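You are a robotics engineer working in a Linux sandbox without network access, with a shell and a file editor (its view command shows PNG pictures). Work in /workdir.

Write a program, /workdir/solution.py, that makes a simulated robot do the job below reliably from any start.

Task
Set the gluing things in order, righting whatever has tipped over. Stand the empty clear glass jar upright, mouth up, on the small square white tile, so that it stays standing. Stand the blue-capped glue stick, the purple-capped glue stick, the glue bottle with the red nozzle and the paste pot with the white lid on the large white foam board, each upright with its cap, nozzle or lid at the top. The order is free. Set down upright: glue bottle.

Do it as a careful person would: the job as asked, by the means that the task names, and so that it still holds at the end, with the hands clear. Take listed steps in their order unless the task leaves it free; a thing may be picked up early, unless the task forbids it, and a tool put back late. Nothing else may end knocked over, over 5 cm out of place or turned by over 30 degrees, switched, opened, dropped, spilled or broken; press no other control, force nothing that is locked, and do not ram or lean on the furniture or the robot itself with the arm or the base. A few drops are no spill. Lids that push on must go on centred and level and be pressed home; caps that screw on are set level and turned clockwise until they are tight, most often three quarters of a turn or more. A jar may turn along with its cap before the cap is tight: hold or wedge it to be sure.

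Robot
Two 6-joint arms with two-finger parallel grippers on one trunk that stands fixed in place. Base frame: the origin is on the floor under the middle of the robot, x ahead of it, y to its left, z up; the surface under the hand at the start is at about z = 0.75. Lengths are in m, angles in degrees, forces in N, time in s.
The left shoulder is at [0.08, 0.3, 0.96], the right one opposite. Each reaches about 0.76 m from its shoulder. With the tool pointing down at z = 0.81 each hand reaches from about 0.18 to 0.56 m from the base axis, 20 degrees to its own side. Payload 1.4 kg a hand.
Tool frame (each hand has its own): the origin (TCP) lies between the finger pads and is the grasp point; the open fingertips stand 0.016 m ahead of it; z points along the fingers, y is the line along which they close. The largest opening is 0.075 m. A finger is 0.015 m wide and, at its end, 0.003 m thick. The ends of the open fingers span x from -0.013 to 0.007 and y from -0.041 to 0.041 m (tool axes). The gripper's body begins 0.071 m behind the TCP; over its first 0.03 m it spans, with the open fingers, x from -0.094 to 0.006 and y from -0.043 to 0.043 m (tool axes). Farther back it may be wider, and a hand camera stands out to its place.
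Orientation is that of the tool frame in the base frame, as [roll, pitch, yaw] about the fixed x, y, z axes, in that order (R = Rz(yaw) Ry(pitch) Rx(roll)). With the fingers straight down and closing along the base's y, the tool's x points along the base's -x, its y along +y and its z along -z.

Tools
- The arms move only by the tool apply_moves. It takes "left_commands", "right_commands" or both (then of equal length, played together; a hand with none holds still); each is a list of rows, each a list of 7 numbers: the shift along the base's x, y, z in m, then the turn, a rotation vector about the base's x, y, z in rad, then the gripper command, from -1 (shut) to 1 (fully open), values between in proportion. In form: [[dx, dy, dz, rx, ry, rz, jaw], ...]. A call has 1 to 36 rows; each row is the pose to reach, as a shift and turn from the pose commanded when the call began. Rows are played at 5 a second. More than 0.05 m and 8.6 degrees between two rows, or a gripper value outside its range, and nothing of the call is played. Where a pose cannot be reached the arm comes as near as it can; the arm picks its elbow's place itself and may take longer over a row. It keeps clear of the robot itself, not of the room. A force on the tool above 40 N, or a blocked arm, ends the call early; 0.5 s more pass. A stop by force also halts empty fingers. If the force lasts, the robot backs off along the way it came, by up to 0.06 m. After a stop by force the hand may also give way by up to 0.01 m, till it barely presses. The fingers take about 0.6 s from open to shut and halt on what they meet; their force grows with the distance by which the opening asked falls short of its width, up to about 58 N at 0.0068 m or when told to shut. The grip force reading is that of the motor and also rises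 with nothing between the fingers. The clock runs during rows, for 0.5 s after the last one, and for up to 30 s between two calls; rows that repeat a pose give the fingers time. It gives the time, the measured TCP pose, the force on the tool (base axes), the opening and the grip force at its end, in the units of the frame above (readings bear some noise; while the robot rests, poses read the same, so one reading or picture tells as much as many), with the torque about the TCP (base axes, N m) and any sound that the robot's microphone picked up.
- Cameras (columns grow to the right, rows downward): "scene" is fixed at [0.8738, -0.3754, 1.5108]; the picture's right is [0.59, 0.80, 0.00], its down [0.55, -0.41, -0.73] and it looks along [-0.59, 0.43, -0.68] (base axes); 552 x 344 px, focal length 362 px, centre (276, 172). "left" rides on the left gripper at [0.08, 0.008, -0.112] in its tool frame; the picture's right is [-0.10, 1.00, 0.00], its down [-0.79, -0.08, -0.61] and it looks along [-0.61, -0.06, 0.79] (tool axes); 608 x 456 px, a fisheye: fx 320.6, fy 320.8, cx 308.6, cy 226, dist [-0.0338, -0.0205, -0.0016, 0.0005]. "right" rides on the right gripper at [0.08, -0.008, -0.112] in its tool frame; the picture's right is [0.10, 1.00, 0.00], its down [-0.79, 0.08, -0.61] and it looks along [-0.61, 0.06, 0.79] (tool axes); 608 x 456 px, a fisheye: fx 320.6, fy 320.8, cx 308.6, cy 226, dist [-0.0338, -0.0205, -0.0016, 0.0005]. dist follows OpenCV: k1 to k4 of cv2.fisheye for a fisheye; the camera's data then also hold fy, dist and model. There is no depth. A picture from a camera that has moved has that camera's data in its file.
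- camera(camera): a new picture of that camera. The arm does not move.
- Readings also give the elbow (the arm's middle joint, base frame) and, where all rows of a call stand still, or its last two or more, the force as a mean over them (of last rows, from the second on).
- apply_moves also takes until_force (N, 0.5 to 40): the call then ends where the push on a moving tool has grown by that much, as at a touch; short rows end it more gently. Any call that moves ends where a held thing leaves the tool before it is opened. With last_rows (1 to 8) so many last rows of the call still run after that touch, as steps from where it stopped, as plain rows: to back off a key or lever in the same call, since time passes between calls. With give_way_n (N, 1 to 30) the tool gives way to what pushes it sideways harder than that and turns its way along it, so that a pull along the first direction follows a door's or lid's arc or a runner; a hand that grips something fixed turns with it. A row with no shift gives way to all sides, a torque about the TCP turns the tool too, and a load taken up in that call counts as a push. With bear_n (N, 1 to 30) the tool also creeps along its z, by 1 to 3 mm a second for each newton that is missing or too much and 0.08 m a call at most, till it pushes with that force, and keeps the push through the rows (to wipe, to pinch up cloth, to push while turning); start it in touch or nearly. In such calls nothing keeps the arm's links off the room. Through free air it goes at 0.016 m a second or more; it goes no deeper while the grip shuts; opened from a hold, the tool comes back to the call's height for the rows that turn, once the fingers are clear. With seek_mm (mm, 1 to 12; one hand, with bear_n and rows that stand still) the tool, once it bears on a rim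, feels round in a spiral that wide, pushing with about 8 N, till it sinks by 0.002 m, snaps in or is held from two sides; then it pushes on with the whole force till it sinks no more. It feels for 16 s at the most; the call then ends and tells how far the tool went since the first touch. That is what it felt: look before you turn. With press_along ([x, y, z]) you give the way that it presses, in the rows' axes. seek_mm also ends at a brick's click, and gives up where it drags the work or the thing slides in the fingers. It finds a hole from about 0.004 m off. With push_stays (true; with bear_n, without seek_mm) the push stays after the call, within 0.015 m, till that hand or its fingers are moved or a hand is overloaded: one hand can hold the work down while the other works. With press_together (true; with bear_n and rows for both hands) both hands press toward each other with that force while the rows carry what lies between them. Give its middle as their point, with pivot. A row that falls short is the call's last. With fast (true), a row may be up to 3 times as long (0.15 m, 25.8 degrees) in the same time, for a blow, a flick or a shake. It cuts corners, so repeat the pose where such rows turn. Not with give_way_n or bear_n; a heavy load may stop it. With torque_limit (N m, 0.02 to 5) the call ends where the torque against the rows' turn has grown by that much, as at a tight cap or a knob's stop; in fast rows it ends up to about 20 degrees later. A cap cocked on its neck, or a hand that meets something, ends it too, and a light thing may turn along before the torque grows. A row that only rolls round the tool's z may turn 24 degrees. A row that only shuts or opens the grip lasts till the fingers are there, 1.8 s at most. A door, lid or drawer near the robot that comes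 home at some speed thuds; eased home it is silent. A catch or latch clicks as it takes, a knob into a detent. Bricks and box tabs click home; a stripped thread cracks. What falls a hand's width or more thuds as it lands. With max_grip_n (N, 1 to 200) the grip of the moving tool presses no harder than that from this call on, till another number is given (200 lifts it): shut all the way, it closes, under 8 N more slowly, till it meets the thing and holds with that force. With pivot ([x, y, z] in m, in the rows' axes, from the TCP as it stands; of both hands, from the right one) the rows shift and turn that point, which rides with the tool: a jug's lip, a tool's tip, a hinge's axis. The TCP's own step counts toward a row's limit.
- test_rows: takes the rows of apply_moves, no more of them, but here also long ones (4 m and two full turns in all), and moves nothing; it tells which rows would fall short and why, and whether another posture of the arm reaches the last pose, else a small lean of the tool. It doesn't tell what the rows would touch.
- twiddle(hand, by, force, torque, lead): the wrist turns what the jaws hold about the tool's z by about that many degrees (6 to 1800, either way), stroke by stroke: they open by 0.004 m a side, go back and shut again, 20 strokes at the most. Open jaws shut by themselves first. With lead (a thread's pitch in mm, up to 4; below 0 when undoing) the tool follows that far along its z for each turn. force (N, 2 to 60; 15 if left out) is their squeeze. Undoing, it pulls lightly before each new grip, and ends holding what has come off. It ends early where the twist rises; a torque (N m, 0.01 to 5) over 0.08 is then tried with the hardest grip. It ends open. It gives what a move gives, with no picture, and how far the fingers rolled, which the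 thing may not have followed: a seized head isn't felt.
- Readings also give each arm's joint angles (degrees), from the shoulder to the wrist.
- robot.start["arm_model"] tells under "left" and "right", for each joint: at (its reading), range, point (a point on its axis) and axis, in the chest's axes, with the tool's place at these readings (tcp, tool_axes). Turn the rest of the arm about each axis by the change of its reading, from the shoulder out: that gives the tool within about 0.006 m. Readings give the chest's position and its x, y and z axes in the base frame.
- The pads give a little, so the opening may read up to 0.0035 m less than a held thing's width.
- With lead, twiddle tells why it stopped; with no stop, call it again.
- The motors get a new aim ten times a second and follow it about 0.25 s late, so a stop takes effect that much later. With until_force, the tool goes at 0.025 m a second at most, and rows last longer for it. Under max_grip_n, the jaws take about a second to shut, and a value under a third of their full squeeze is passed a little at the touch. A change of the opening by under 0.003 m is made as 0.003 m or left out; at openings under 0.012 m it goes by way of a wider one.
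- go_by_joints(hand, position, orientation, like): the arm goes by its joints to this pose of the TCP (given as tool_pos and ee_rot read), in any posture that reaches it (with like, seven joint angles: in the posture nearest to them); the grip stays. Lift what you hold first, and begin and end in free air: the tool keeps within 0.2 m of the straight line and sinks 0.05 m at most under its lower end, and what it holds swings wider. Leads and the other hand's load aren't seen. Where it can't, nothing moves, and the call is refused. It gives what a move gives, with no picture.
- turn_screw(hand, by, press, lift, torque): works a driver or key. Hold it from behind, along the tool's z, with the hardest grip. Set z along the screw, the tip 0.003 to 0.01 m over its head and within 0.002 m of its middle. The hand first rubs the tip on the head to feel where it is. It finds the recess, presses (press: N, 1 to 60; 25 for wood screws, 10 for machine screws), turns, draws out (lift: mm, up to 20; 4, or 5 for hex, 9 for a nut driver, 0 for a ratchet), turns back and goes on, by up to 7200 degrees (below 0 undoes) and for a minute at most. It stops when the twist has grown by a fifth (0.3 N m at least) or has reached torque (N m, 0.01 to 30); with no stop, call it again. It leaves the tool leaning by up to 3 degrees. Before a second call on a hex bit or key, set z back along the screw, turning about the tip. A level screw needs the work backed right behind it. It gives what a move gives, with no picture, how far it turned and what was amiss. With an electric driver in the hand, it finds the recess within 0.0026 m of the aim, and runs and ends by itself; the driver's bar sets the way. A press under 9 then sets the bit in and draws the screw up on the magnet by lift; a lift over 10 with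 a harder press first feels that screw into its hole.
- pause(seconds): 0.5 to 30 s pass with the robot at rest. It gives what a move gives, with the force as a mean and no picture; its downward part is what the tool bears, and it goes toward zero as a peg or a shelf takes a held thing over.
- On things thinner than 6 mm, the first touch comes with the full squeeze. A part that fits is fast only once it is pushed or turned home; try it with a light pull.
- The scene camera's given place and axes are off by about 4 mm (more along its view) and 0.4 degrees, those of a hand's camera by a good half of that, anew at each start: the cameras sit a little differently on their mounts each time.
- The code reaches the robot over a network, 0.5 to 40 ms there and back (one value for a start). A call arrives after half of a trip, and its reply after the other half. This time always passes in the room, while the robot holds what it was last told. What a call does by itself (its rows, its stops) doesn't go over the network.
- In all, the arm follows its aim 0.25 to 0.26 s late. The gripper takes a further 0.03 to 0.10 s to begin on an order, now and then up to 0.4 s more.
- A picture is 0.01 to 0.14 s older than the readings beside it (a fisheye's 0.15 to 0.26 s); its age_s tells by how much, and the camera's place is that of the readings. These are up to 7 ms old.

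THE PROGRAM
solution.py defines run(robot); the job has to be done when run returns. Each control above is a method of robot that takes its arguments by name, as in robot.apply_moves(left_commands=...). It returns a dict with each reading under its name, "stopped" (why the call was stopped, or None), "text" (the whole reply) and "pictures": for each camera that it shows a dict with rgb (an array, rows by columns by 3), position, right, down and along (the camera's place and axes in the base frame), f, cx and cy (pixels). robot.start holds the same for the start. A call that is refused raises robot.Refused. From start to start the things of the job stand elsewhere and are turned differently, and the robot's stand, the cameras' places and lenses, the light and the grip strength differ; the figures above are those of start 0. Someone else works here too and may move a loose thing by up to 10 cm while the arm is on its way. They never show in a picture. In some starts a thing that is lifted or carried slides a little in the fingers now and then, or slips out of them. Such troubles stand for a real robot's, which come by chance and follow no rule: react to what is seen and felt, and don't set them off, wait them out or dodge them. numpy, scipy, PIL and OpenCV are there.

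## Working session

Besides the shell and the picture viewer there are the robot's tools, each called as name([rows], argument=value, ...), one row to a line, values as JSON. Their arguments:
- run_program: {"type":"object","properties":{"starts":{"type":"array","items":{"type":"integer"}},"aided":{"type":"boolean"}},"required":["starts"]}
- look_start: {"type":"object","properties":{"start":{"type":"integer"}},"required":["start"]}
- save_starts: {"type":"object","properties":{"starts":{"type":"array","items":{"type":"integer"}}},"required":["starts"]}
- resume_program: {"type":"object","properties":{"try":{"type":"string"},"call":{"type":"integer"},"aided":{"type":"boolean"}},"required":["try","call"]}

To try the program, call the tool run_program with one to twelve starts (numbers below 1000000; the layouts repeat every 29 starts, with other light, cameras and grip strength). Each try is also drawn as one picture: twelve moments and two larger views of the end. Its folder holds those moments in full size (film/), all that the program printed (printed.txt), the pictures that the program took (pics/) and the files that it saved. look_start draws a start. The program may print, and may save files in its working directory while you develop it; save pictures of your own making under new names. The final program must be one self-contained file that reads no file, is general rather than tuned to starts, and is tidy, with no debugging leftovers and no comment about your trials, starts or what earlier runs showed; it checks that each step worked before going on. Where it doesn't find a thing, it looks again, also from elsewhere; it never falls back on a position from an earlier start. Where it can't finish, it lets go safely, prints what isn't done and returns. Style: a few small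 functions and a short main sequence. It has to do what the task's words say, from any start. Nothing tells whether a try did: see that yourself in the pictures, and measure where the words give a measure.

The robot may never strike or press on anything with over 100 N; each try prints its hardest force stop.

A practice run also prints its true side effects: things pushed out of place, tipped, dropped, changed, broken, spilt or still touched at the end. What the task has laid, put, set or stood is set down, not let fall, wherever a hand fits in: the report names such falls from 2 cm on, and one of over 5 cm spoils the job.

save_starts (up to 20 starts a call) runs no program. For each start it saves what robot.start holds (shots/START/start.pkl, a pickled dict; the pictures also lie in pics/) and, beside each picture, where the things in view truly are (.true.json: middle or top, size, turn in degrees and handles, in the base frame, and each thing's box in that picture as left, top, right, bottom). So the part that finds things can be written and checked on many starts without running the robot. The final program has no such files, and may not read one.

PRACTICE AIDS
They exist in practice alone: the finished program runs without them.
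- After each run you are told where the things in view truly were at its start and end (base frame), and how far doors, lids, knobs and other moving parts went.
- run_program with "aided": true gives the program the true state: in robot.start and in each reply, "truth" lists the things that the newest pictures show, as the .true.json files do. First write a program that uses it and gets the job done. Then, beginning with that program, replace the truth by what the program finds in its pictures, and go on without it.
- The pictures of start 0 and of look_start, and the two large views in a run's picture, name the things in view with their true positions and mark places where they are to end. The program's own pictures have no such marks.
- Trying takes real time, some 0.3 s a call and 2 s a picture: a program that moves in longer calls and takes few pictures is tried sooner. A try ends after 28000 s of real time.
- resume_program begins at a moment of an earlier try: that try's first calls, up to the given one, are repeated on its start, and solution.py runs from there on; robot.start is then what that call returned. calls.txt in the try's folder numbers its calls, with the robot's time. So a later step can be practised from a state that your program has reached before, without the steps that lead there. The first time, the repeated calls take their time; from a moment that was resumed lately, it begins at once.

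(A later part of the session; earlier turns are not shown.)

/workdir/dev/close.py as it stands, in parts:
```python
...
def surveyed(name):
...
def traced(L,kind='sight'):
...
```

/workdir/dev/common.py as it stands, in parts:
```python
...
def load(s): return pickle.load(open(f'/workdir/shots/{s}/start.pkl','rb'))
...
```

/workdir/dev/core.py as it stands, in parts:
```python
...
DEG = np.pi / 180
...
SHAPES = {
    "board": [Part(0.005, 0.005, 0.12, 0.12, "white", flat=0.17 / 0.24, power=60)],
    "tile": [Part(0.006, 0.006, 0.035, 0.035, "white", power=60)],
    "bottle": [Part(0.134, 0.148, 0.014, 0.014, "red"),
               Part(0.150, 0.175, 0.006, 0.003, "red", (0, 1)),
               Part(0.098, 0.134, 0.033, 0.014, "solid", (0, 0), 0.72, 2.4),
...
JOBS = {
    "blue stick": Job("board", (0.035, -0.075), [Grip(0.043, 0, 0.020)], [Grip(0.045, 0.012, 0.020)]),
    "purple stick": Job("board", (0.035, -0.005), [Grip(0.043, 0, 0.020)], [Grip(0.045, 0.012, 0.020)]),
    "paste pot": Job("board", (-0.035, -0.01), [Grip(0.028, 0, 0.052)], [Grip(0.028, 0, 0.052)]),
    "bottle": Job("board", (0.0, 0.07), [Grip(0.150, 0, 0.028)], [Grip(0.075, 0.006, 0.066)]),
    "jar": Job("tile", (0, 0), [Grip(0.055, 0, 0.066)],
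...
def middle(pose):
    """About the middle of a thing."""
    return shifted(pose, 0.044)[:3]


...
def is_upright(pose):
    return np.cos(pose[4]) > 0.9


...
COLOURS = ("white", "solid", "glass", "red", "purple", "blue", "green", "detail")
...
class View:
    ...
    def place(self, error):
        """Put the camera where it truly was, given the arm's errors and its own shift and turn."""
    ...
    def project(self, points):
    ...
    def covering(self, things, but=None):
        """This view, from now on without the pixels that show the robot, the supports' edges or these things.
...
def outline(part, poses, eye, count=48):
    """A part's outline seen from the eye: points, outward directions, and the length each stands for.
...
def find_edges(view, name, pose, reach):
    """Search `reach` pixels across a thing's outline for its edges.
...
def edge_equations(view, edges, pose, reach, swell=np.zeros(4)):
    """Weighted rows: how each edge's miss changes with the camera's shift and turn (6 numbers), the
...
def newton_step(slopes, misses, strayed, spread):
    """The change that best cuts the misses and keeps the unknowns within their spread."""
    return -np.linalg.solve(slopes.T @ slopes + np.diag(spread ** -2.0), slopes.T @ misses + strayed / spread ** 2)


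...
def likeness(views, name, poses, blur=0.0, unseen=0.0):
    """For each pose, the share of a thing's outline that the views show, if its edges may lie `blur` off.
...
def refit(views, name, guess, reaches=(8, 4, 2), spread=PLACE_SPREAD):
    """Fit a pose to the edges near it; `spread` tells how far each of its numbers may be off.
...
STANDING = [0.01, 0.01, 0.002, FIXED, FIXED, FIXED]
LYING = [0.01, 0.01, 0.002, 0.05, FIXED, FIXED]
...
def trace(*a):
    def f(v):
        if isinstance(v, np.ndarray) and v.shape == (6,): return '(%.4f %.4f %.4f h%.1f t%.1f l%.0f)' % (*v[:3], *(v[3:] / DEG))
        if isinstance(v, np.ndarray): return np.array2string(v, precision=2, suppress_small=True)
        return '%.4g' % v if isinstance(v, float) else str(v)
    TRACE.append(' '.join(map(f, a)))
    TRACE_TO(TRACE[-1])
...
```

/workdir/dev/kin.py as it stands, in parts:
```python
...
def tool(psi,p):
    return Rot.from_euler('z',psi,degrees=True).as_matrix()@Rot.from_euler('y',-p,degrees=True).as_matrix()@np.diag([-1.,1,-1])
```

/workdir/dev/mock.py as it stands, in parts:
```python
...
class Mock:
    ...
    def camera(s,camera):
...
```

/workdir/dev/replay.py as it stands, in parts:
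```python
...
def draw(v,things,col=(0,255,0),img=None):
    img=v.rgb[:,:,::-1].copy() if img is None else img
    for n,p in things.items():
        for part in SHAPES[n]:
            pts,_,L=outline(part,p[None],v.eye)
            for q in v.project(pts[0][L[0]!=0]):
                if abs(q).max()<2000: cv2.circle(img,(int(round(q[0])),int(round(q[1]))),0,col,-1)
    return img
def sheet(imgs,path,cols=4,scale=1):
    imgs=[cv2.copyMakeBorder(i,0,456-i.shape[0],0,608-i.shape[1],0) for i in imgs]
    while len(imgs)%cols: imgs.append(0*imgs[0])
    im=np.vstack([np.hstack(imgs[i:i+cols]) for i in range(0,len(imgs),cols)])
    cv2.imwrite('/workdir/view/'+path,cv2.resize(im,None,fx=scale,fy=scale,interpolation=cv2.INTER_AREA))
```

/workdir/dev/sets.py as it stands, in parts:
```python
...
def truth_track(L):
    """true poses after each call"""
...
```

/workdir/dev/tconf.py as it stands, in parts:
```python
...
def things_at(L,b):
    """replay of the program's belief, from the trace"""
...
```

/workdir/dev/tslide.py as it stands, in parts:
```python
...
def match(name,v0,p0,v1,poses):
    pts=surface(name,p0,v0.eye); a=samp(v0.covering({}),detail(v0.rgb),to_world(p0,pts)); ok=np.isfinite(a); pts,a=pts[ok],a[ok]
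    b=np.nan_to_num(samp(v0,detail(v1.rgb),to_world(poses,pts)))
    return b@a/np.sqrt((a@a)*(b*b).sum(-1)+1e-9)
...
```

```bash
cd /workdir/dev; cat story.py calls.py vs.py pics.py sets.py close.py; cat mock.py | head -120
```

```text
"""story.py RUN [from [to]] : trace merged with changes of the truth"""
import sys,pickle,numpy as np
d='/workdir/runs/'+sys.argv[1]; log=pickle.load(open(d+'/log.pkl','rb')); lo=int(sys.argv[2]) if len(sys.argv)>2 else 0; hi=int(sys.argv[3]) if len(sys.argv)>3 else 1e9
tr={}
for l in open(d+'/trace.txt'):
    i,_,s=l.rstrip().partition(' ')
    if i.isdigit(): tr.setdefault(int(i),[]).append(s)
last={}
for i,(m,kw,r) in enumerate(log):
    for t in r.get('truth') or []:
        n=t['name']
        if n in('rinsing jar','drip tile','white glue bottle','foam base board','glue stick','paste pot','paint pot') and 'centre' in t:
            v=np.r_[t['centre'],t.get('tilt',0)/1e3]; L=last.setdefault(n,[])
            if not any(abs(v-u).max()<0.0009 for u in L):
                if n=='glue stick': L.append(v)
                else: L[:]=[v]
                if lo<=i<=hi and i>0: print(i,'      TRUE',n,t['centre'],'yaw',t['yaw'],'tilt',t.get('tilt'),'foot',t['foot_top_z'][0])
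    if lo<=i<=hi:
        for s in tr.get(i,[]): print(i,s[:175])
import sys,pickle,numpy as np
np.set_printoptions(precision=1,suppress=True,linewidth=220)
log=pickle.load(open('/workdir/runs/%s/log.pkl'%sys.argv[1],'rb'))
for i in range(int(sys.argv[2]),int(sys.argv[3])+1):
    m,kw,r=log[i]
    if m!='apply_moves': continue
    s='left' if 'left_commands' in kw else 'right'; rows=np.array(kw[s+'_commands'])
    print(i,len(rows),'cmd',rows[-1,:3]*1e3,'at',np.array(r[s+'_tool_pos'])*1e3,'q',np.array(r[s+'_joint angles'])[[0,1,3,4,5,6]],'F',np.array(r[s+'_wrist_force']),'%.4f'%r[s+'_opening'],r['stopped'] or '')
print(log[int(sys.argv[4])][2]['text'][:600]) if len(sys.argv)>4 else 0
"""vs.py RUN:call,call RUN:call : sights with the traced pose drawn"""
from close import *
im=[]
for a in sys.argv[1:]:
    run,ids=a.split(':'); ids=list(map(int,ids.split(','))); L,b,views=surveyed(run)
    for i in ids:
        v=[v for v in views if v.i<=i][-1]; S=[(n,P[-1]) for j,n,P in traced(L) if j==i]; img=draw(v,dict(S[:1])); cv2.putText(img,run[9:]+' '+str(i),(60,30),0,1,(0,255,255),2); im.append(img)
sheet(im,'c.png',min(len(im),4 if len(im)>6 else 3),0.8 if len(im)>6 else 0.9)
"""pics.py RUN i j k : sheet of the pictures taken at (or just before) these calls"""
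from replay import *
L=Log(sys.argv[1]); im=[]
for i in map(int,sys.argv[2:]):
    k=max(j for j in L.files if j<=i); a=cv2.imread(L.files[k]); cv2.putText(a,str(k),(60,30),0,1,(0,255,255),2); im.append(a)
sheet(im,'c.png',min(len(im),3),0.9)
"""view sets of logged runs with the true poses in the program's frame"""
from close import *
from tcal import pinned
np.set_printoptions(precision=2,suppress=True,linewidth=220)
TN={'jar':'rinsing jar','bottle':'white glue bottle','paste pot':'paste pot','paint pot':'paint pot','tile':'drip tile'}
MID={'jar':0.044,'bottle':0.0875,'paste pot':0.025,'paint pot':0.025,'tile':0.003,'blue stick':0.041,'purple stick':0.041}
def truth_track(L):
    """true poses after each call"""
    cur={k:v.copy() for k,v in L.truth0.items()}; out=[]
    for m,kw,r in L.log:
        for t in r.get('truth') or []:
            if 'centre' not in t: continue
            c=np.array(t['centre']); n={v:k for k,v in TN.items()}.get(t['name'])
            if t['name']=='glue stick': n=min(('blue stick','purple stick'),key=lambda k:np.linalg.norm(shifted(cur[k],0.041)[:3]-c)+0*0) if not STICK.get(tuple(c)) else STICK[tuple(c)]
            if n is None: continue
            if t['name']=='glue stick':
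                others=[np.array(u['centre']) for u in r['truth'] if u['name']=='glue stick' and 'centre' in u and u is not t and np.linalg.norm(np.array(u['centre'])-c)>0.005]
                dist=lambda k,q:np.linalg.norm(shifted(cur[k],0.041)[:3]-q)
                if dist(n,c)>0.002:
                    for o in others:
                        for k,j in (('blue stick','purple stick'),('purple stick','blue stick')):
                            if dist(k,o)<0.003: n=j
            tilt=np.radians(t.get('tilt',0)); p=np.r_[c,np.radians(t['yaw']+(0 if n=='tile' else 90)),0 if tilt<0.15 else tilt,0]
            cur[n]=shifted(p,-MID[n])
        out.append(dict(cur))
    return out
STICK={}
def prepared(run):
    L=Log(run); b=Bench(L); views=L.views(b); f='/tmp/cal_%s.pkl'%run
    if not os.path.exists(f):
        L2,b2,v2=surveyed(run); pinned(v2[:11],b2.arms,L.truth0)
        pickle.dump(([(a.offsets,a.camera) for a in b2.arms],[v.error for v in v2[:11]]),open(f,'wb'))
    A,E=pickle.load(open(f,'rb'))
    for a,(o,c) in zip(b.arms,A): a.offsets,a.camera=o,c
    for k,v in enumerate(views): v.place(E[k] if k<11 else np.zeros(6) if v.arm else E[0])
    T=truth_track(L); sights={i-0 for i,n,P in traced(L)} if os.path.exists(L.dir+'/trace.txt') else set()
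    groups=[views[:11]]; g=[]
    for v in views[11:]+[None]:
        if v is None or v.i in sights or not v.arm:
            if len(g)>2: groups.append(g)
            g=[v] if v is not None and not v.arm else []
        else: g.append(v)
    return L,b,views,T,groups
RUNS=['008_start2','008_start5','008_start9','008_start23','009_start0','009_start2','010_start0','010_start1','010_start3','010_start5']
if __name__=='__main__':
    for run in RUNS:
        L,b,views,T,groups=prepared(run); print(run,[(g[0].i,len(g)) for g in groups])
from replay import *
core.TRACE_TO=lambda s:None
def surveyed(name):
    L=Log(name);b=Bench(L);views=L.views(b);w=b.world;V=views[:11];f='/tmp/surv_%s.pkl'%name
    if not os.path.exists(f):
        for a in b.arms: a.camera+=camera_shift([v for v in V if v.arm is a])
        w.things['board']=search(w,V[:1],'board')[0]
        calibrate(V,b.arms,w.things,(40,25,12,6,3))
        for names in SOUGHT[1:5],SOUGHT[5:]:
            for n in names: w.things[n]=search(w,V,n)[0]
            calibrate(V,b.arms,w.things,(6,3,2))
        w.things['jar']=mouth_first(V,'jar',w.things['jar'])
        pickle.dump(([(a.offsets,a.camera) for a in b.arms],[v.error for v in V],w.things),open(f,'wb'))
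    A,E,th=pickle.load(open(f,'rb')); w.things.update(th); b.scene_error=E[0]
    for a,(o,c) in zip(b.arms,A): a.offsets,a.camera=o,c
    for k,v in enumerate(views): v.place(E[k] if k<11 else np.zeros(6) if v.arm else E[0])
    map_table(w,V)
    return L,b,views
def traced(L,kind='sight'):
    import re
    out=[]
    for l in open(L.dir+'/trace.txt'):
        m=re.match(r'(\d+) %s ([a-z ]+) (.*)'%kind,l)
        if m:
            P=[np.array([float(x.lstrip('htl')) for x in g.split()]+[0])[:6]*[1,1,1,DEG,DEG,DEG] for g in re.findall(r'\((.*?)\)',m[3])]
            out.append((int(m[1]),m[2],P))
    return out
if __name__=='__main__':
    L,b,views=surveyed(sys.argv[1]); want=list(map(int,sys.argv[2:])); im=[]
    for i,n,P in traced(L):
        if i in want:
            v=[v for v in views if v.i<=i and v.arm][-1]; img=draw(v,{n:P[-1]}); cv2.putText(img,str(i),(60,30),0,1,(0,255,255),2); im.append(img)
    sheet(im,'c.png',3,1)
"""Kinematic stand-in for the robot, only for checking the program's logic."""
import copy, sys, time
from lay import *
import core
from core import *
from tplan import d
RGB={'white':(235,235,235),'solid':(170,170,170),'red':(190,45,45),'purple':(130,70,190),'blue':(45,85,170),'green':(45,140,65)}
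class MArm(Arm):
    tcp=property(lambda s:s.tool[0],lambda s,v:setattr(s,'tool',(v,s.tool[1])))
    axes=property(lambda s:s.tool[1],lambda s,v:setattr(s,'tool',(s.tool[0],v)))
core.mouth_first=lambda v,n,p:p if n!='jar' or is_upright(p) or frame(p)[:,2]@frame(MOCK[0].things['jar'])[:,2]>0 else shifted(p,0.088)-[0,0,0,0,np.pi,0]
MOCK=[0]
core.slide=lambda *a:(0,1)
core.FRICTION[:]=0; core.camera_shift=lambda v:np.zeros(3)
class Mock:
    class Refused(Exception): pass
    def __init__(s,n,events=None):
        s.st=load(n); s.things=poses(truth(n)); rng=np.random.default_rng(n); s.events=events or (lambda m:None)
        s.start=s.st; s.arms={k:MArm(s,k) for k in('left','right')}; s.held={}; s.calls=0; s.pics=0; s.t=0; s.worst={}
        for a in s.arms.values(): a.offsets=rng.normal(size=6)*1.2*DEG
        s.rel={k:(s.arms[k].axes.T@(s.st['pictures'][k]['position']-s.arms[k].tcp),s.arms[k].axes.T@np.array([s.st['pictures'][k][q] for q in('right','down','along')]).T) for k in s.arms}
    def reply(s,stopped=None):
        r={'stopped':stopped,'text':'','time':s.t}; s.calls+=1
        for k,a in s.arms.items():
            r[k+'_tool_pos']=a.tcp.tolist(); r[k+'_ee_rot']=Rotation.from_matrix(a.axes).as_euler('xyz',degrees=True).tolist(); r[k+'_opening']=a.opening; r[k+'_wrist_force']=[0,0,0]; r[k+'_grip_force']=0
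        return r
    def pause(s,seconds): s.t+=seconds; return s.reply()
    def drop(s,k):
        n=s.held.pop(k)[0]; p=s.things[n]; w=World(); w.things=s.things; fl=w.floor(p[None,:3])[0]
        print('   mock: released',n,d(p),'low %.1f mm'%((to_world(p,skin(n))[:,2].min()-fl)*1e3))
        if abs(wrap(p[4]))<0.3: p[4]=0;p[2]=fl
        else: p[4]=np.sign(wrap(p[4]))*np.pi/2;p[2]=fl+lying_height(n)
    def apply_moves(s,left_commands=None,right_commands=None,**o):
        k='left' if left_commands else 'right'; rows=np.array(left_commands or right_commands); a=s.arms[k]; t0,R0=a.tcp,a.axes; prev=np.zeros(7)
        assert len(rows)<=36
        for r in rows:
            assert np.linalg.norm(r[:3]-prev[:3])<=0.05,'long row'
            assert (Rotation.from_rotvec(r[3:6])*Rotation.from_rotvec(prev[3:6]).inv()).magnitude()<=8.6*DEG,'turn row'
            prev=r; a.tcp=t0+r[:3]; a.axes=Rotation.from_rotvec(r[3:6]).as_matrix()@R0; s.t+=0.2
            tcp,R=a.corrected(a.tcp,a.axes)
            if linkage(a.sign,a.tcp,a.axes)[2]<-2*DEG: print('   mock: beyond limits',d(a.pose))
            want=(r[6]+1)*0.0375
            if k in s.held:
                n,p,z,w=s.held[k]; z=R@z; old=s.things[n]
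                h=np.arctan2(z[1],z[0]) if abs(z[2])<0.9 else np.arctan2(R[1,1],R[0,1])-np.pi/2
                s.things[n]=np.r_[tcp+R@p,h,np.arccos(z[2].clip(-1,1)) if abs(z[2])<0.9 else 0,0]
                W=World(); W.things=s.things; q=s.things[n]; sink=W.floor(q[None,:3])[0]-to_world(q,skin(n))[:,2].min()
                if sink>0: q[2]+=sink; a.tcp=a.tcp+sink*UP
                if want>w: s.drop(k); a.opening=want
            else:
                if want<a.opening-1e-4:
                    for n,p in s.things.items():
                        if n in SUPPORTS: continue
                        line=tcp+np.linspace(-.037,.037,75)[:,None]*R[:,1]+np.array([0,0.006,0.012])[:,None,None]*R[:,2]; ins=(distance_to(n,p,line)<0.002).any(0)
                        w=(ins.sum()-4)*1e-3
                        if w>max(want,0.008):
                            off=np.linspace(-.037,.037,75)[ins].mean(); print('   mock: gripped',n,'off %.1f mm, width %.0f'%(off*1e3,w*1e3)); p[:3]-=off*R[:,1]
                            s.held[k]=(n,R.T@(p[:3]-tcp),R.T@frame(p)[:,2],w); want=w; break
                a.opening=want
            c=tcp+HAND[:,:3]@R.T
            for n,p in s.things.items():
                if n in SUPPORTS or (k in s.held and s.held[k][0]==n): continue
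                g=(distance_to(n,p,c)-HAND[:,3]).min(); s.worst[n]=min(s.worst.get(n,1),g)
            s.worst['table']=min(s.worst.get('table',1),(c[:,2]-HAND[:,3]).min()-TABLE)
        s.t+=0.5
        return s.reply(s.events(s))
    def camera(s,camera):
        s.pics+=1; pic=dict(s.st['pictures'][camera]); a=s.arms.get(camera)
        if a:
            p,R=s.rel[camera]; pic['position']=a.tcp+a.axes@p; pic['right'],pic['down'],pic['along']=(a.axes@R).T
        v=View.__new__(View); v.dist=pic.get('dist'); v.focal=np.array([pic['f'],pic.get('fy',pic['f'])]); v.centre=np.array([pic['cx'],pic['cy']])
        v.eye,v.axes=np.array(pic['position']),Rotation.from_matrix(np.array([pic[k] for k in('right','down','along')]).T).as_matrix()
        if a: tcp,T=a.corrected(a.tcp,a.axes); v.eye=tcp+T@p; v.axes=T@R
        img=np.zeros_like(pic['rgb']); img[:]=(175,142,112)
        def hull(im,pts,col):
            if ((pts-v.eye)@v.axes[:,2]).min()>0.02: cv2.fillPoly(im,[cv2.convexHull((v.project(pts)*16).astype(np.int32))],col,cv2.LINE_AA,4)
        for n,p in sorted(s.things.items(),key=lambda e:(e[0] not in SUPPORTS,-np.linalg.norm(e[1][:3]-v.eye))):
            for part in sorted(SHAPES[n],key=lambda q:q.low):
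                pts=to_world(p,np.vstack([ring(part,e,np.arange(96)*np.pi/48) for e in(0,1)]))
                if part.colour=='glass':
                    m=np.zeros(img.shape[:2],np.uint8); hull(m,pts,255)
                    if part.rims[1]: hull(m,pts[96:],60)
                    img=(img*(1-m[...,None]/255*np.array([.14,.08,.1]))).astype(np.uint8)
                elif n=='board':
                    for c in grid(np.linspace(-.068,.068,5),np.linspace(-.096,.096,5),.005): hull(img,to_world(p,c+grid([-.0172,.0172],[-.0242,.0242],0)),(235,235,235))
                else: hull(img,pts,RGB[part.colour])
        pic['rgb']=img; return {'pictures':{camera:pic}}
def topple(name,heading,shift=(0.01,0.01)):
    st={'n':0}
    def ev(m):
        for k,h in list(m.held.items()):
            if h[0]==name and st['n']>=0:
                st['n']+=1
                if st['n']==3:
                    st['n']=-1; m.held.pop(k); m.arms[k].opening=0.0; p=m.things[name]; w=World(); w.things=m.things
                    q=np.r_[p[:2]+shift,0,heading*DEG,np.pi/2,0]; q[2]=w.floor(shifted(q,0.04)[None,:3])[0]+lying_height(name); m.things[name]=q
                    print('   mock: SLIP',name,d(q)); return 'the held thing left the tool'
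    return ev
def mover(name,dx,dy,turn):
    st={'n':0}
    def ev(m):
        p=m.things[name]
        if not st['n'] and not m.held and any(np.linalg.norm(a.tcp-p[:3])<0.16 for a in m.arms.values()):
            st['n']=1; q=shifted(p,0.04)+[dx,dy,0,turn*DEG,0,0]; m.things[name]=shifted(q,-0.04); print('   mock: MOVED',name,d(m.things[name]))
    return ev
if __name__=='__main__':
    EV=eval(os.environ.get('EV','None'))
    for n in map(int,sys.argv[1:]):
        m=MOCK[0]=Mock(n,EV); t=time.time(); print('== start',n); core.run(m)
        print('calls',m.calls,'pics',m.pics,'robot s %.0f'%m.t,'cpu %.0f'%(time.time()-t),{k:round(v*1e3) for k,v in m.worst.items()})
```

```bash
cd /workdir/dev; python rep.py 013; time python tconf.py 013_start1 013_start10 013_start11 013_start13 013_start14 013_start15 2>&1 | tail -12
```

```text
013_start1 46:blue/R2 83:purp/R3 127:past/R4 166:bott/R2 202:jar/L12 250:jar/L4
   low 46:mouth 0.2963, 58:blue 0.37, 95:purp 0.33, 192:boar 0.34, 207:Sjar 0.53, 212:jar 0.36, 218:mouth 0.3103, 267:mouth 0.2082
   held 148:past 3mm 0.59/-0.06, 284:jar 0mm 0.36/0.26, 287:jar 2mm 0.38/0.13
   settles 41, over tol 48, max 17.9
013_start10 47:blue/R2 85:purp/R2 119:past/R4 161:bott/R2 201:jar/L12 [223 STOP stopped in row 6 (left hand): the held thing left the tool; the c] [230 TROUBLE stopped in row 6 (left hand): the held thing left the tool; th] 245:jar/L12 289:jar/L5
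   low 175:bott 0.38, 190:boar 0.36, 219:jar 0.40
   held 311:jar 0mm 0.26/0.16, 318:jar 0mm 0.38/0.28
   settles 43, over tol 50, max 16.1
013_start11 44:blue/R2 90:purp/R2 [102 TROUBLE the purple stick is not where it was expected] 116:purp/R2 160:past/L4 198:bott/L2 232:jar/L12 271:jar/R4 [279 TROUBLE the jar is not where it was expected] 306:jar/R4 [319 TROUBLE the jar is not where it was expected] 346:jar/R4
   low 62:blue 0.28, 101:purp 0.18, 176:past 0.32, 198:past 0.42, 276:Sjar* 0.42, 278:jar 0.20, 310:Sjar 0.43, 312:jar 0.32, 318:jar 0.22, 350:Sjar* 0.49, 352:jar 0.32, 355:jar 0.34, 358:jar 0.38, 385:tile 0.26, 395:jar 0.34
   settles 42, over tol 51, max 13.4
013_start13 46:blue/R2 90:purp/R2 133:past/R4 168:bott/R2 214:jar/L12 261:jar/L5 [264 TROUBLE the jar has moved] 281:jar/L5 [287 TROUBLE the jar is not where it was expected] 304:jar/L5
   low 264:Sjar* 0.68, 281:Sjar* 0.72, 281:mouth -0.5501, 284:Sjar* 0.56, 286:jar 0.08, 304:Sjar* 0.61, 304:mouth -0.3364, 309:jar 0.34, 312:jar 0.29, 317:jar 0.35, 358:jar 0.31
   held 330:jar 0mm 0.37/0.27
   settles 37, over tol 67, max 9.8
013_start14 45:blue/R2 82:purp/R2 119:past/R4 164:bott/L1 202:jar/L11 242:jar/L4 [315 TROUBLE found no clear way] [345 TROUBLE found no clear way]
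   low 253:mouth 0.4512
   settles 38, over tol 47, max 10.1
013_start15 45:blue/R2 [60 TROUBLE the blue stick is not where it was expected] 75:blue/R2 110:purp/R2 147:past/R4 [161 TROUBLE the paste pot is not where it was expected] 187:past/R4 [199 TROUBLE the paste pot is not where it was expected] 224:bott/R2 263:jar/L11 303:jar/R5 360:past/R5 [382 TROUBLE the fingers don't hold the paste pot well] 407:past/R5
   low 59:blue 0.23, 88:blue 0.29, 160:past 0.18, 198:past 0.20, 233:bott 0.31, 236:bott 0.42, 276:jar 0.32, 322:mouth 0.4923
   settles 49, over tol 51, max 10.9
blue stick 27 true [0.38 0.41 0.53 0.63] false [0.04 0.08 0.21 0.3 ] []
board 24 true [0.34 0.35 0.55 0.62] false [0.12 0.23 0.26 0.32] []
purple stick 27 true [0.3  0.4  0.55 0.61] false [0.07 0.14 0.24 0.3 ] []
paste pot 33 true [0.21 0.36 0.55 0.64] false [0.05 0.12 0.22 0.31] ['3_15:160', '3_15:198']
bottle 24 true [0.19 0.22 0.49 0.6 ] false [0.07 0.11 0.14 0.21] ['3_11:207', '3_11:210']
jar 55 true [0.04 0.24 0.43 0.54] false [0.14 0.21 0.29 0.33] ['3_11:278', '3_11:312', '3_11:355', '3_13:286', '3_13:358']
tile 6 true [0.48 0.56 0.79 0.8 ] false [0.12 0.17 0.26 0.32] []
real	1m14.934s
user	1m16.406s
sys	0m1.936s
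```

```bash
cd /workdir/dev; cat > vmap.py <<'EOF'
"""vmap.py RUN:call,... : picture + colour maps with the traced outline"""
from tconf import *
im=[]
for a in sys.argv[1:]:
    run,ids=a.split(':'); L,b,views=surveyed(run); TT=things_at(L,b)
    for i in map(int,ids.split(',')):
        v=[v for v in views if v.i<=i and v.arm][-1]; n,P=[(n,P) for j,n,P in traced(L) if j==i][0]
        v.covering(TT[i,n],but=n); sp=STANDING if is_upright(P[0]) and n in JOBS else LYING
        p=refit([v],n,P[1],(7,3),sp); s=likeness([v],n,p[None],unseen=0.35)[0]
        img=draw(v,{n:p}); cv2.putText(img,'%s %d %.2f'%(run[9:],i,s),(60,30),0,1,(0,255,255),2); im.append(img)
        cols=[SHAPES[n][0].colour,SHAPES[n][-1].colour]
        for c in cols:
            m=v.maps[COLOURS.index(c)]+v.blind[int(c in('solid','glass'))]; g=np.nan_to_num(m*(200 if c!='glass' else 100)+(0 if c!='glass' else 60)).clip(0,255).astype(np.uint8); g=np.dstack([g]*3); g[np.isnan(m)]=(90,0,60)
            im.append(draw(v,{n:p},img=g))
sheet(im,'c.png',3,0.8)
EOF
python vmap.py 013_start15:160,59 013_start11:101,278
```

```text
(no output)
```

View /workdir/view/c.png

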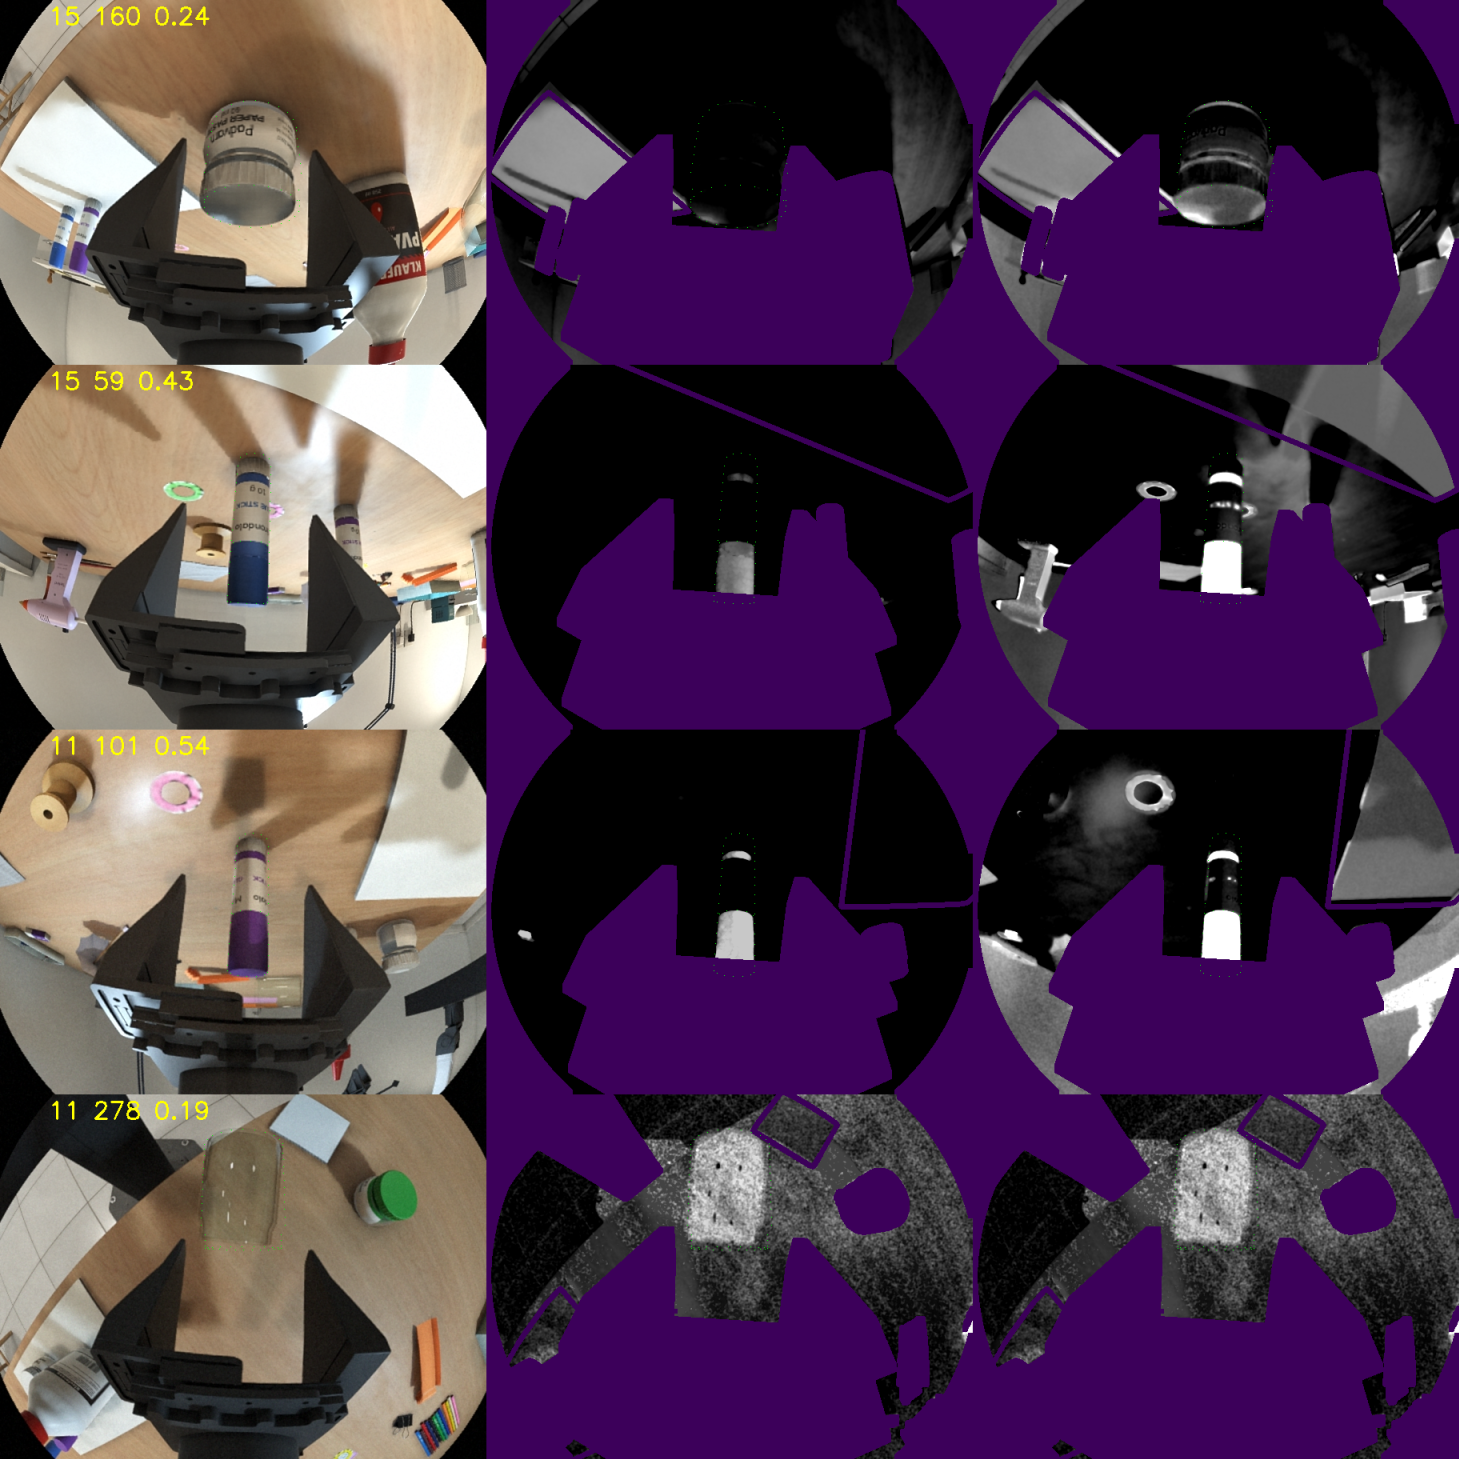

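```bash
cd /workdir/dev; python story.py 013_start11 255 320 | grep -v settle | cut -c1-170 | head -70; python - <<'EOF'
from tconf import *
L,b,views=surveyed('013_start11'); TT=things_at(L,b); im=[]
for i in (278,312,318):
    v=[v for v in views if v.i<=i and v.arm][-1]; n,P=[(n,P) for j,n,P in traced(L) if j==i][0]
    a=cv2.resize(v.rgb[:,:,::-1],None,fx=2,fy=2); 
    m=v.maps[2]; g=np.nan_to_num(m*100+60).clip(0,255).astype(np.uint8); g=np.dstack([g]*3); g[np.isnan(m)]=(90,0,60); g=cv2.resize(g,None,fx=2,fy=2)
    for img in a,g:
      for p,col in ((P[0],(0,0,255)),(P[1],(0,255,0))):
        for part in SHAPES[n]:
            pts,_,Ln=outline(part,p[None],v.eye)
            for q in v.project(pts[0][Ln[0]!=0]): cv2.circle(img,(int(2*q[0]),int(2*q[1])),1,col,-1)
    im.append(np.vstack([a[0:560,350:900],g[0:560,350:900]]))
cv2.imwrite('/workdir/view/c.png',np.hstack(im))
EOF
```

```text
255 slide jar 0 0.7238 0.6238 0.1328
255 held jar (0.4378 0.1107 0.8244 h-22.1 t88.7 l-2) 65.7
256       TRUE rinsing jar [0.342, 0.09, 0.83] yaw -134.0 tilt 90 foot 0.797
257       TRUE rinsing jar [0.341, 0.09, 0.829] yaw -134.0 tilt 90 foot 0.796
258       TRUE rinsing jar [0.341, 0.091, 0.826] yaw -134.0 tilt 90 foot 0.792
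260 slide jar 0 0.9169 0.8169 0.06543
260 held jar (0.3115 0.1186 0.8235 h-45.1 t90.0 l0) 65.7
261       TRUE rinsing jar [0.342, 0.091, 0.797] yaw -134.0 tilt 91 foot 0.763
262       TRUE rinsing jar [0.341, 0.091, 0.793] yaw -134.0 tilt 91 foot 0.759
262 lower [ -0.54  -0.05 -32.36]
263       TRUE rinsing jar [0.341, 0.091, 0.789] yaw -134.0 tilt 90 foot 0.755
263 lower [  0.08   1.04 -36.72]
264       TRUE rinsing jar [0.342, 0.091, 0.785] yaw -134.0 tilt 91 foot 0.751
264 lower [ -0.33  -0.05 -40.09]
265       TRUE rinsing jar [0.342, 0.09, 0.783] yaw -134.0 tilt 90 foot 0.749
265 lower [  0.87  -0.06 -42.63]
266       TRUE rinsing jar [0.343, 0.09, 0.783] yaw -134.0 tilt 91 foot 0.749
266 lower [  0.76  -0.56 -43.03]
267 lower [  0.66  -0.76 -43.03]
268       TRUE rinsing jar [0.343, 0.09, 0.782] yaw -134.0 tilt 91 foot 0.749
271 sight jar (0.3117 0.1183 0.7830 h-45.0 t90.0 l0) (0.3118 0.1185 0.7797 h-44.5 t90.0 l-0) 0.7659
271 plan jar right 4.167 (0.3475 0.0835 0.7830 h-44.5 t215.0 l0) (0.3207 0.1991 0.8060 h90.0 t125.0 l0)
276 search jar True 8 (0.3351 0.2684 0.7830 h148.2 t90.0 l-0) [ 0.32  0.06  0.08  0.06  0.16  0.32  0.03 -0.06  0.42]
278 sight jar (0.3118 0.1185 0.7830 h-44.5 t90.0 l0) (0.3080 0.1152 0.7825 h-40.3 t90.0 l0) 0.2031
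279 TROUBLE the jar is not where it was expected
306 search tile True 0 (0.3227 0.2075 0.7500 h19.4 t0.0 l0) [1.13 0.98 0.98 0.98 0.98]
306 search paint pot True 0 (0.4309 0.2050 0.7500 h35.4 t-0.0 l0) [0.93 0.78 0.76 0.77 0.22 0.45 0.39 0.4  0.34]
306 search jar True 0 (0.3119 0.1211 0.7830 h-44.5 t90.0 l0) [0.9  0.34 0.12 0.2  0.15 0.75 0.7  0.33 0.29]
306 mouth 1.818
306 plan jar right 4.179 (0.3475 0.0860 0.7830 h-44.5 t215.0 l0) (0.3227 0.2075 0.8060 h90.0 t125.0 l0)
310 search jar True 0 (0.3115 0.1170 0.7830 h-43.2 t90.0 l0) [0.43 0.26 0.24 0.08 0.22 0.31 0.31 0.11 0.42]
312 sight jar (0.3119 0.1211 0.7830 h-44.5 t90.0 l0) (0.3111 0.1190 0.7824 h-44.2 t90.0 l0) 0.3221
318 sight jar (0.3111 0.1190 0.7830 h-44.2 t90.0 l0) (0.3062 0.1196 0.7805 h-44.5 t90.0 l-0) 0.2175
319 TROUBLE the jar is not where it was expected
```

View /workdir/view/c.png

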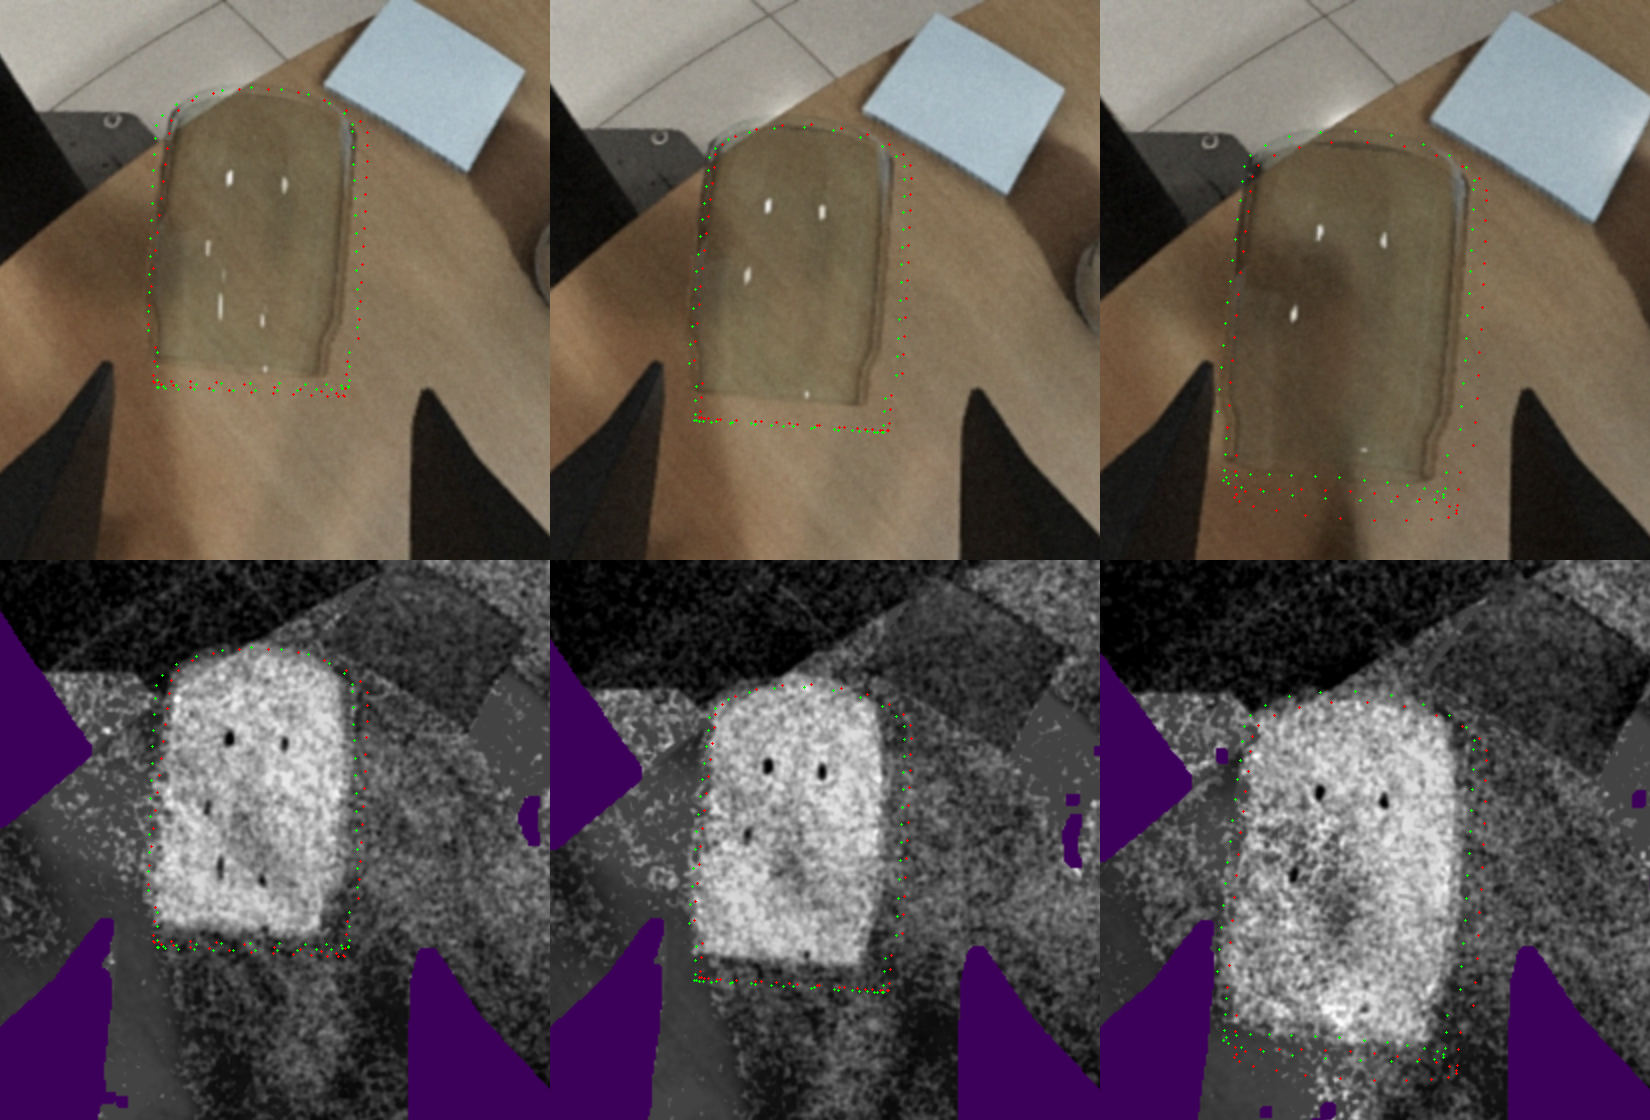

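```bash
cd /workdir/dev; cat tcal.py | head -40; cat > ttrue.py <<'EOF'
"""true camera poses from all views of a run, with the things at their true poses"""
from tconf import *
def true_cal(run):
    f='/tmp/true_%s.pkl'%run
    L,b,views=surveyed(run); T=truth_track(L)
    surv=[(v.eye.copy(),v.axes.copy()) for v in views]; off0=[a.offsets.copy() for a in b.arms]
    if not os.path.exists(f):
        V=[v for v in views if v.arm and v.tool is not None]
        held={v.i:(L.log[v.i-1][2][v.arm.side+'_opening']<0.07) for v in V}
        V=[v for v in V if not held[v.i]]
        x=np.r_[off0[0],off0[1],np.zeros(6),np.zeros(6*len(V))]; cam0=[a.camera.copy() for a in b.arms]
        spread=np.r_[[2.5*DEG]*12,[0.001]*6,([0.0007]*3+[0.15*DEG]*3)*len(V)]
        for stage,reach in enumerate((20,14,8,4,3)):
            found=[]
            for i,v in enumerate(V):
                if stage<1 and v.i>views[10].i: continue
                th=T[v.i]
                for n in th:
                    if n=='jar' and abs(th[n][4]-np.pi/2)>0.1 and th[n][4]: continue
                    found.append((i,th[n],find_edges(v.covering(th,but=n),n,th[n],reach)))
            for _ in range(3):
                S=[];M=[]
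                for i,p,e in found:
                    v=V[i]; k=b.arms.index(v.arm); r=0.5*edge_equations(v,e,p,reach); s=np.zeros((len(r),len(x)))
                    s[:,18+6*i:][:,:6]=r[:,:6]; s[:,6*k:][:,:6]=r[:,:6]@v.slopes; s[:,12+3*k:][:,:3]=r[:,:3]@v.tool[1]; S.append(s);M.append(r[:,-1])
                x=x+newton_step(np.vstack(S),np.concatenate(M),x,spread)
                for k,a in enumerate(b.arms): a.offsets=x[6*k:6*k+6]; a.camera=cam0[k]+x[12+3*k:15+3*k]
                for v,e in zip(V,x[18:].reshape(-1,6)): v.place(e)
        pickle.dump(({v.i:(v.eye,v.axes) for v in V},x[:18]),open(f,'wb'))
        for a,o,c in zip(b.arms,off0,cam0): a.offsets=o;a.camera=c
        for v,(e,a) in zip(views,surv): v.eye,v.axes=e,a
    C,x=pickle.load(open(f,'rb'))
    return L,b,views,T,C,x
if __name__=='__main__':
  for run in sys.argv[1:]:
    L,b,views,T,C,x=true_cal(run); print(run,'offset diff',(x[:12]-np.r_[b.arms[0].offsets,b.arms[1].offsets])/DEG,'cam',x[12:]*1e3)
    grips=[(int(l.split()[0]),re.match(r'\d+ grip ([a-z ]+) ',l)[1]) for l in open(L.dir+'/trace.txt') if ' grip ' in l] if (re:=__import__('re')) else 0
    for i,n in grips:
        v=[v for v in views if v.i<i and v.arm][-1]; p=T[v.i][n]; e,a=C[v.i]; m=middle(p)
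        app=v.eye+v.axes@(a.T@(m-e)); print('  ',i,n,v.arm.side,'apparent - true',(app-m)*1e3)
EOF
(python ttrue.py 013_start11 013_start15 013_start1 > /tmp/a.txt 2>&1 &  python ttrue.py 013_start10 013_start13 013_start14 > /tmp/b.txt 2>&1; wait); cat /tmp/a.txt /tmp/b.txt
```

```text
from replay import *
np.set_printoptions(precision=1,suppress=True,linewidth=200)
def pinned(views,arms,P):
    keep=core.PLACE_SPREAD; core.PLACE_SPREAD=[3e-4,3e-4,1e-5,0.02,1e-5,1e-5]
    calibrate(views,arms,{k:v.copy() for k,v in P.items()},(20,10,6,3,2)); core.PLACE_SPREAD=keep
def handerr(a,ref):
    out=[]
    for p in np.array([[0.55,0.15,0.79,-0.3,150*DEG],[0.38,0.2,0.8,-0.8,150*DEG],[0.4,-0.05,0.8,-0.8,130*DEG],[0.4,0.1,0.78,-1.3,220*DEG],[0.55,0.25,0.78,0,160*DEG]]):
        p=np.r_[p*[1,a.sign,1,a.sign,1],0]; t,R=a.as_read(p); keep=a.offsets; a.offsets=ref; t2,R2=a.corrected(t,R); a.offsets=keep
        out.append(np.r_[(t2-p[:3])*1e3,Rotation.from_matrix(R2@frame(p).T).as_rotvec(degrees=True)])
    return np.array(out)
def first(b,views):
    for a in b.arms: a.camera+=camera_shift([v for v in views if v.arm is a])
    for v in views: v.place(v.error)
    b.world.things['board'],sc=search(b.world,views[:1],'board')
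fe=lambda e:'%s'%(e[:6]/DEG)
if __name__=='__main__':
 for name in sys.argv[1:]:
    L=Log(name);b=Bench(L);views=L.views(b)[:11];w=b.world;P=L.truth0
    t=time.time()
    first(b,views)
    print([a.camera*1e3 for a in b.arms])
    calibrate(views,b.arms,w.things,(40,25,12,6,3));print(name,'cal %.1fs'%(time.time()-t))
    for n in ('bottle','blue stick','purple stick','tile','paste pot'):
        t=time.time();w.things[n],sc=search(w,views,n)
    o1=[a.offsets.copy() for a in b.arms]
    t=time.time();calibrate(views,b.arms,w.things,(6,3,2));print('  after %.1fs'%(time.time()-t),*[(w.things[n]-P[n])[:2]*1e3 for n in w.things])
    sheet([draw(v,w.things) for v in views],'t.png',4,0.8)
    o2=[a.offsets.copy() for a in b.arms]
    pinned(views,b.arms,P)
    for a,p,q in zip(b.arms,o1,o2):
        ref=a.offsets.copy(); print('  ',a.side,fe(ref))
        for o in (p,q): a.offsets=o; print('      ',fe(o),'max hand err',abs(handerr(a,ref)).max(0))
013_start10 offset diff [ 0.82 -1.03  1.89 -1.15 -0.17  0.05  0.1   0.11 -0.4   0.23  0.31 -0.82] cam [-0.21 -0.4  -3.3  -1.27 -0.71  1.36]
   63 blue stick right apparent - true [-2.8  -3.45 -1.25]
   97 purple stick right apparent - true [-2.69 -2.8  -1.27]
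   135 paste pot right apparent - true [-0.82 -0.72  0.19]
   177 bottle right apparent - true [-0.42 -1.88 -0.01]
   220 jar left apparent - true [ 7.12 -5.86 -2.64]
   257 jar left apparent - true [ 6.98 -6.29 -2.42]
   301 jar left apparent - true [ 4.54 -3.36 -3.79]
013_start13 offset diff [-0.17  0.32 -0.89  0.19 -0.14  0.02 -0.49  0.79 -1.06  0.74 -0.19 -0.18] cam [ 0.77 -0.46  1.34 -1.11  0.47 -0.48]
   63 blue stick right apparent - true [-2.12  4.95  1.64]
   108 purple stick right apparent - true [-2.01  4.43  1.43]
   148 paste pot right apparent - true [-4.54  2.35  0.57]
   186 bottle right apparent - true [-3.2   5.34  0.97]
   228 jar left apparent - true [-2.76  3.08 -0.2 ]
   318 jar left apparent - true [-3.67  3.13 -0.61]
013_start14 offset diff [ 0.45  1.23 -2.26  0.64  0.08  0.18 -0.68  1.01 -2.21  0.98 -0.1  -0.92] cam [ 0.95 -0.45  3.9  -0.5  -0.15  3.18]
   60 blue stick right apparent - true [-9.48  2.68  0.75]
   96 purple stick right apparent - true [-9.42  2.18 -0.32]
   142 paste pot right apparent - true [-9.17  0.87  2.12]
   180 bottle left apparent - true [-9.26  1.63  1.32]
   214 jar left apparent - true [-9.09 -3.77  3.41]
   254 jar left apparent - true [-6.1  -4.52  4.36]
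```

```bash
cd /workdir/dev; cat /tmp/a.txt; python ttrue.py 013_start11 013_start15 013_start1 2>&1 | tail -40
```

```text
013_start11 offset diff [ 1.1   0.35  0.6  -0.72  0.01 -0.44 -0.41  1.42 -2.02  0.28  0.5  -1.7 ] cam [-0.75  0.49 -5.41  2.9   1.41  1.76]
   63 blue stick right apparent - true [-5.44  3.41  4.79]
   137 purple stick right apparent - true [-5.49  2.41  4.91]
   177 paste pot left apparent - true [-1.48 -8.92  0.12]
   212 bottle left apparent - true [-2.46 -9.69  1.14]
   245 jar left apparent - true [  2.37 -10.5    0.74]
   361 jar right apparent - true [-3.64 -3.84  2.42]
013_start15 offset diff [ 0.9   0.31 -0.42 -0.03  0.2   0.11 -0.58  1.02 -2.65  1.57  0.23 -1.53] cam [ 0.36 -0.27 -1.01  0.28  0.47  5.69]
   89 blue stick right apparent - true [-8.83  2.99  1.9 ]
   122 purple stick right apparent - true [-7.32  1.62  1.85]
   239 bottle right apparent - true [-8.26 -0.41  0.78]
   277 jar left apparent - true [-3.4  -7.29 -0.09]
   323 jar right apparent - true [-5.93 -1.79  1.25]
   373 paste pot right apparent - true [-12.61  -3.66   1.66]
   419 paste pot right apparent - true [-12.75  -3.68   1.72]
013_start1 offset diff [ 0.23  1.75 -2.46  0.18 -0.08  0.93 -0.72  0.97 -1.15  0.07 -0.16  0.  ] cam [ 2.77  0.57  3.53 -0.83  1.13  0.34]
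   62 blue stick right apparent - true [-6.8   4.7   1.19]
   97 purple stick right apparent - true [-6.78  4.38  2.54]
   142 paste pot right apparent - true [-7.9   2.29  4.1 ]
   179 bottle right apparent - true [-6.13  3.68  2.93]
   219 jar left apparent - true [-6.82 -3.5   7.54]
   268 jar left apparent - true [-5.43 -1.66  5.63]
```

```bash
cd /workdir/dev; cat > vtrue.py <<'EOF'
from ttrue import *
im=[]
for arg in sys.argv[1:]:
  run,ids=arg.split(':'); L,b,views,T,C,x=true_cal(run)
  for i in map(int,ids.split(',')):
    v=[v for v in views if v.i<=i and v.arm][-1]; v.eye,v.axes=C[v.i]
    img=cv2.resize(v.rgb[:,:,::-1],None,fx=1.5,fy=1.5)
    for n,p in T[v.i].items():
        for part in SHAPES[n]:
            pts,_,Ln=outline(part,p[None],v.eye)
            for q in v.project(pts[0][Ln[0]!=0]): cv2.circle(img,(int(1.5*q[0]),int(1.5*q[1])),1,(0,255,0),-1)
    im.append(img)
cv2.imwrite('/workdir/view/c.png',np.vstack([np.hstack(im[i:i+2]) for i in range(0,len(im),2)]))
EOF
python vtrue.py 013_start11:278,318,271,244
```

```text
(no output)
```

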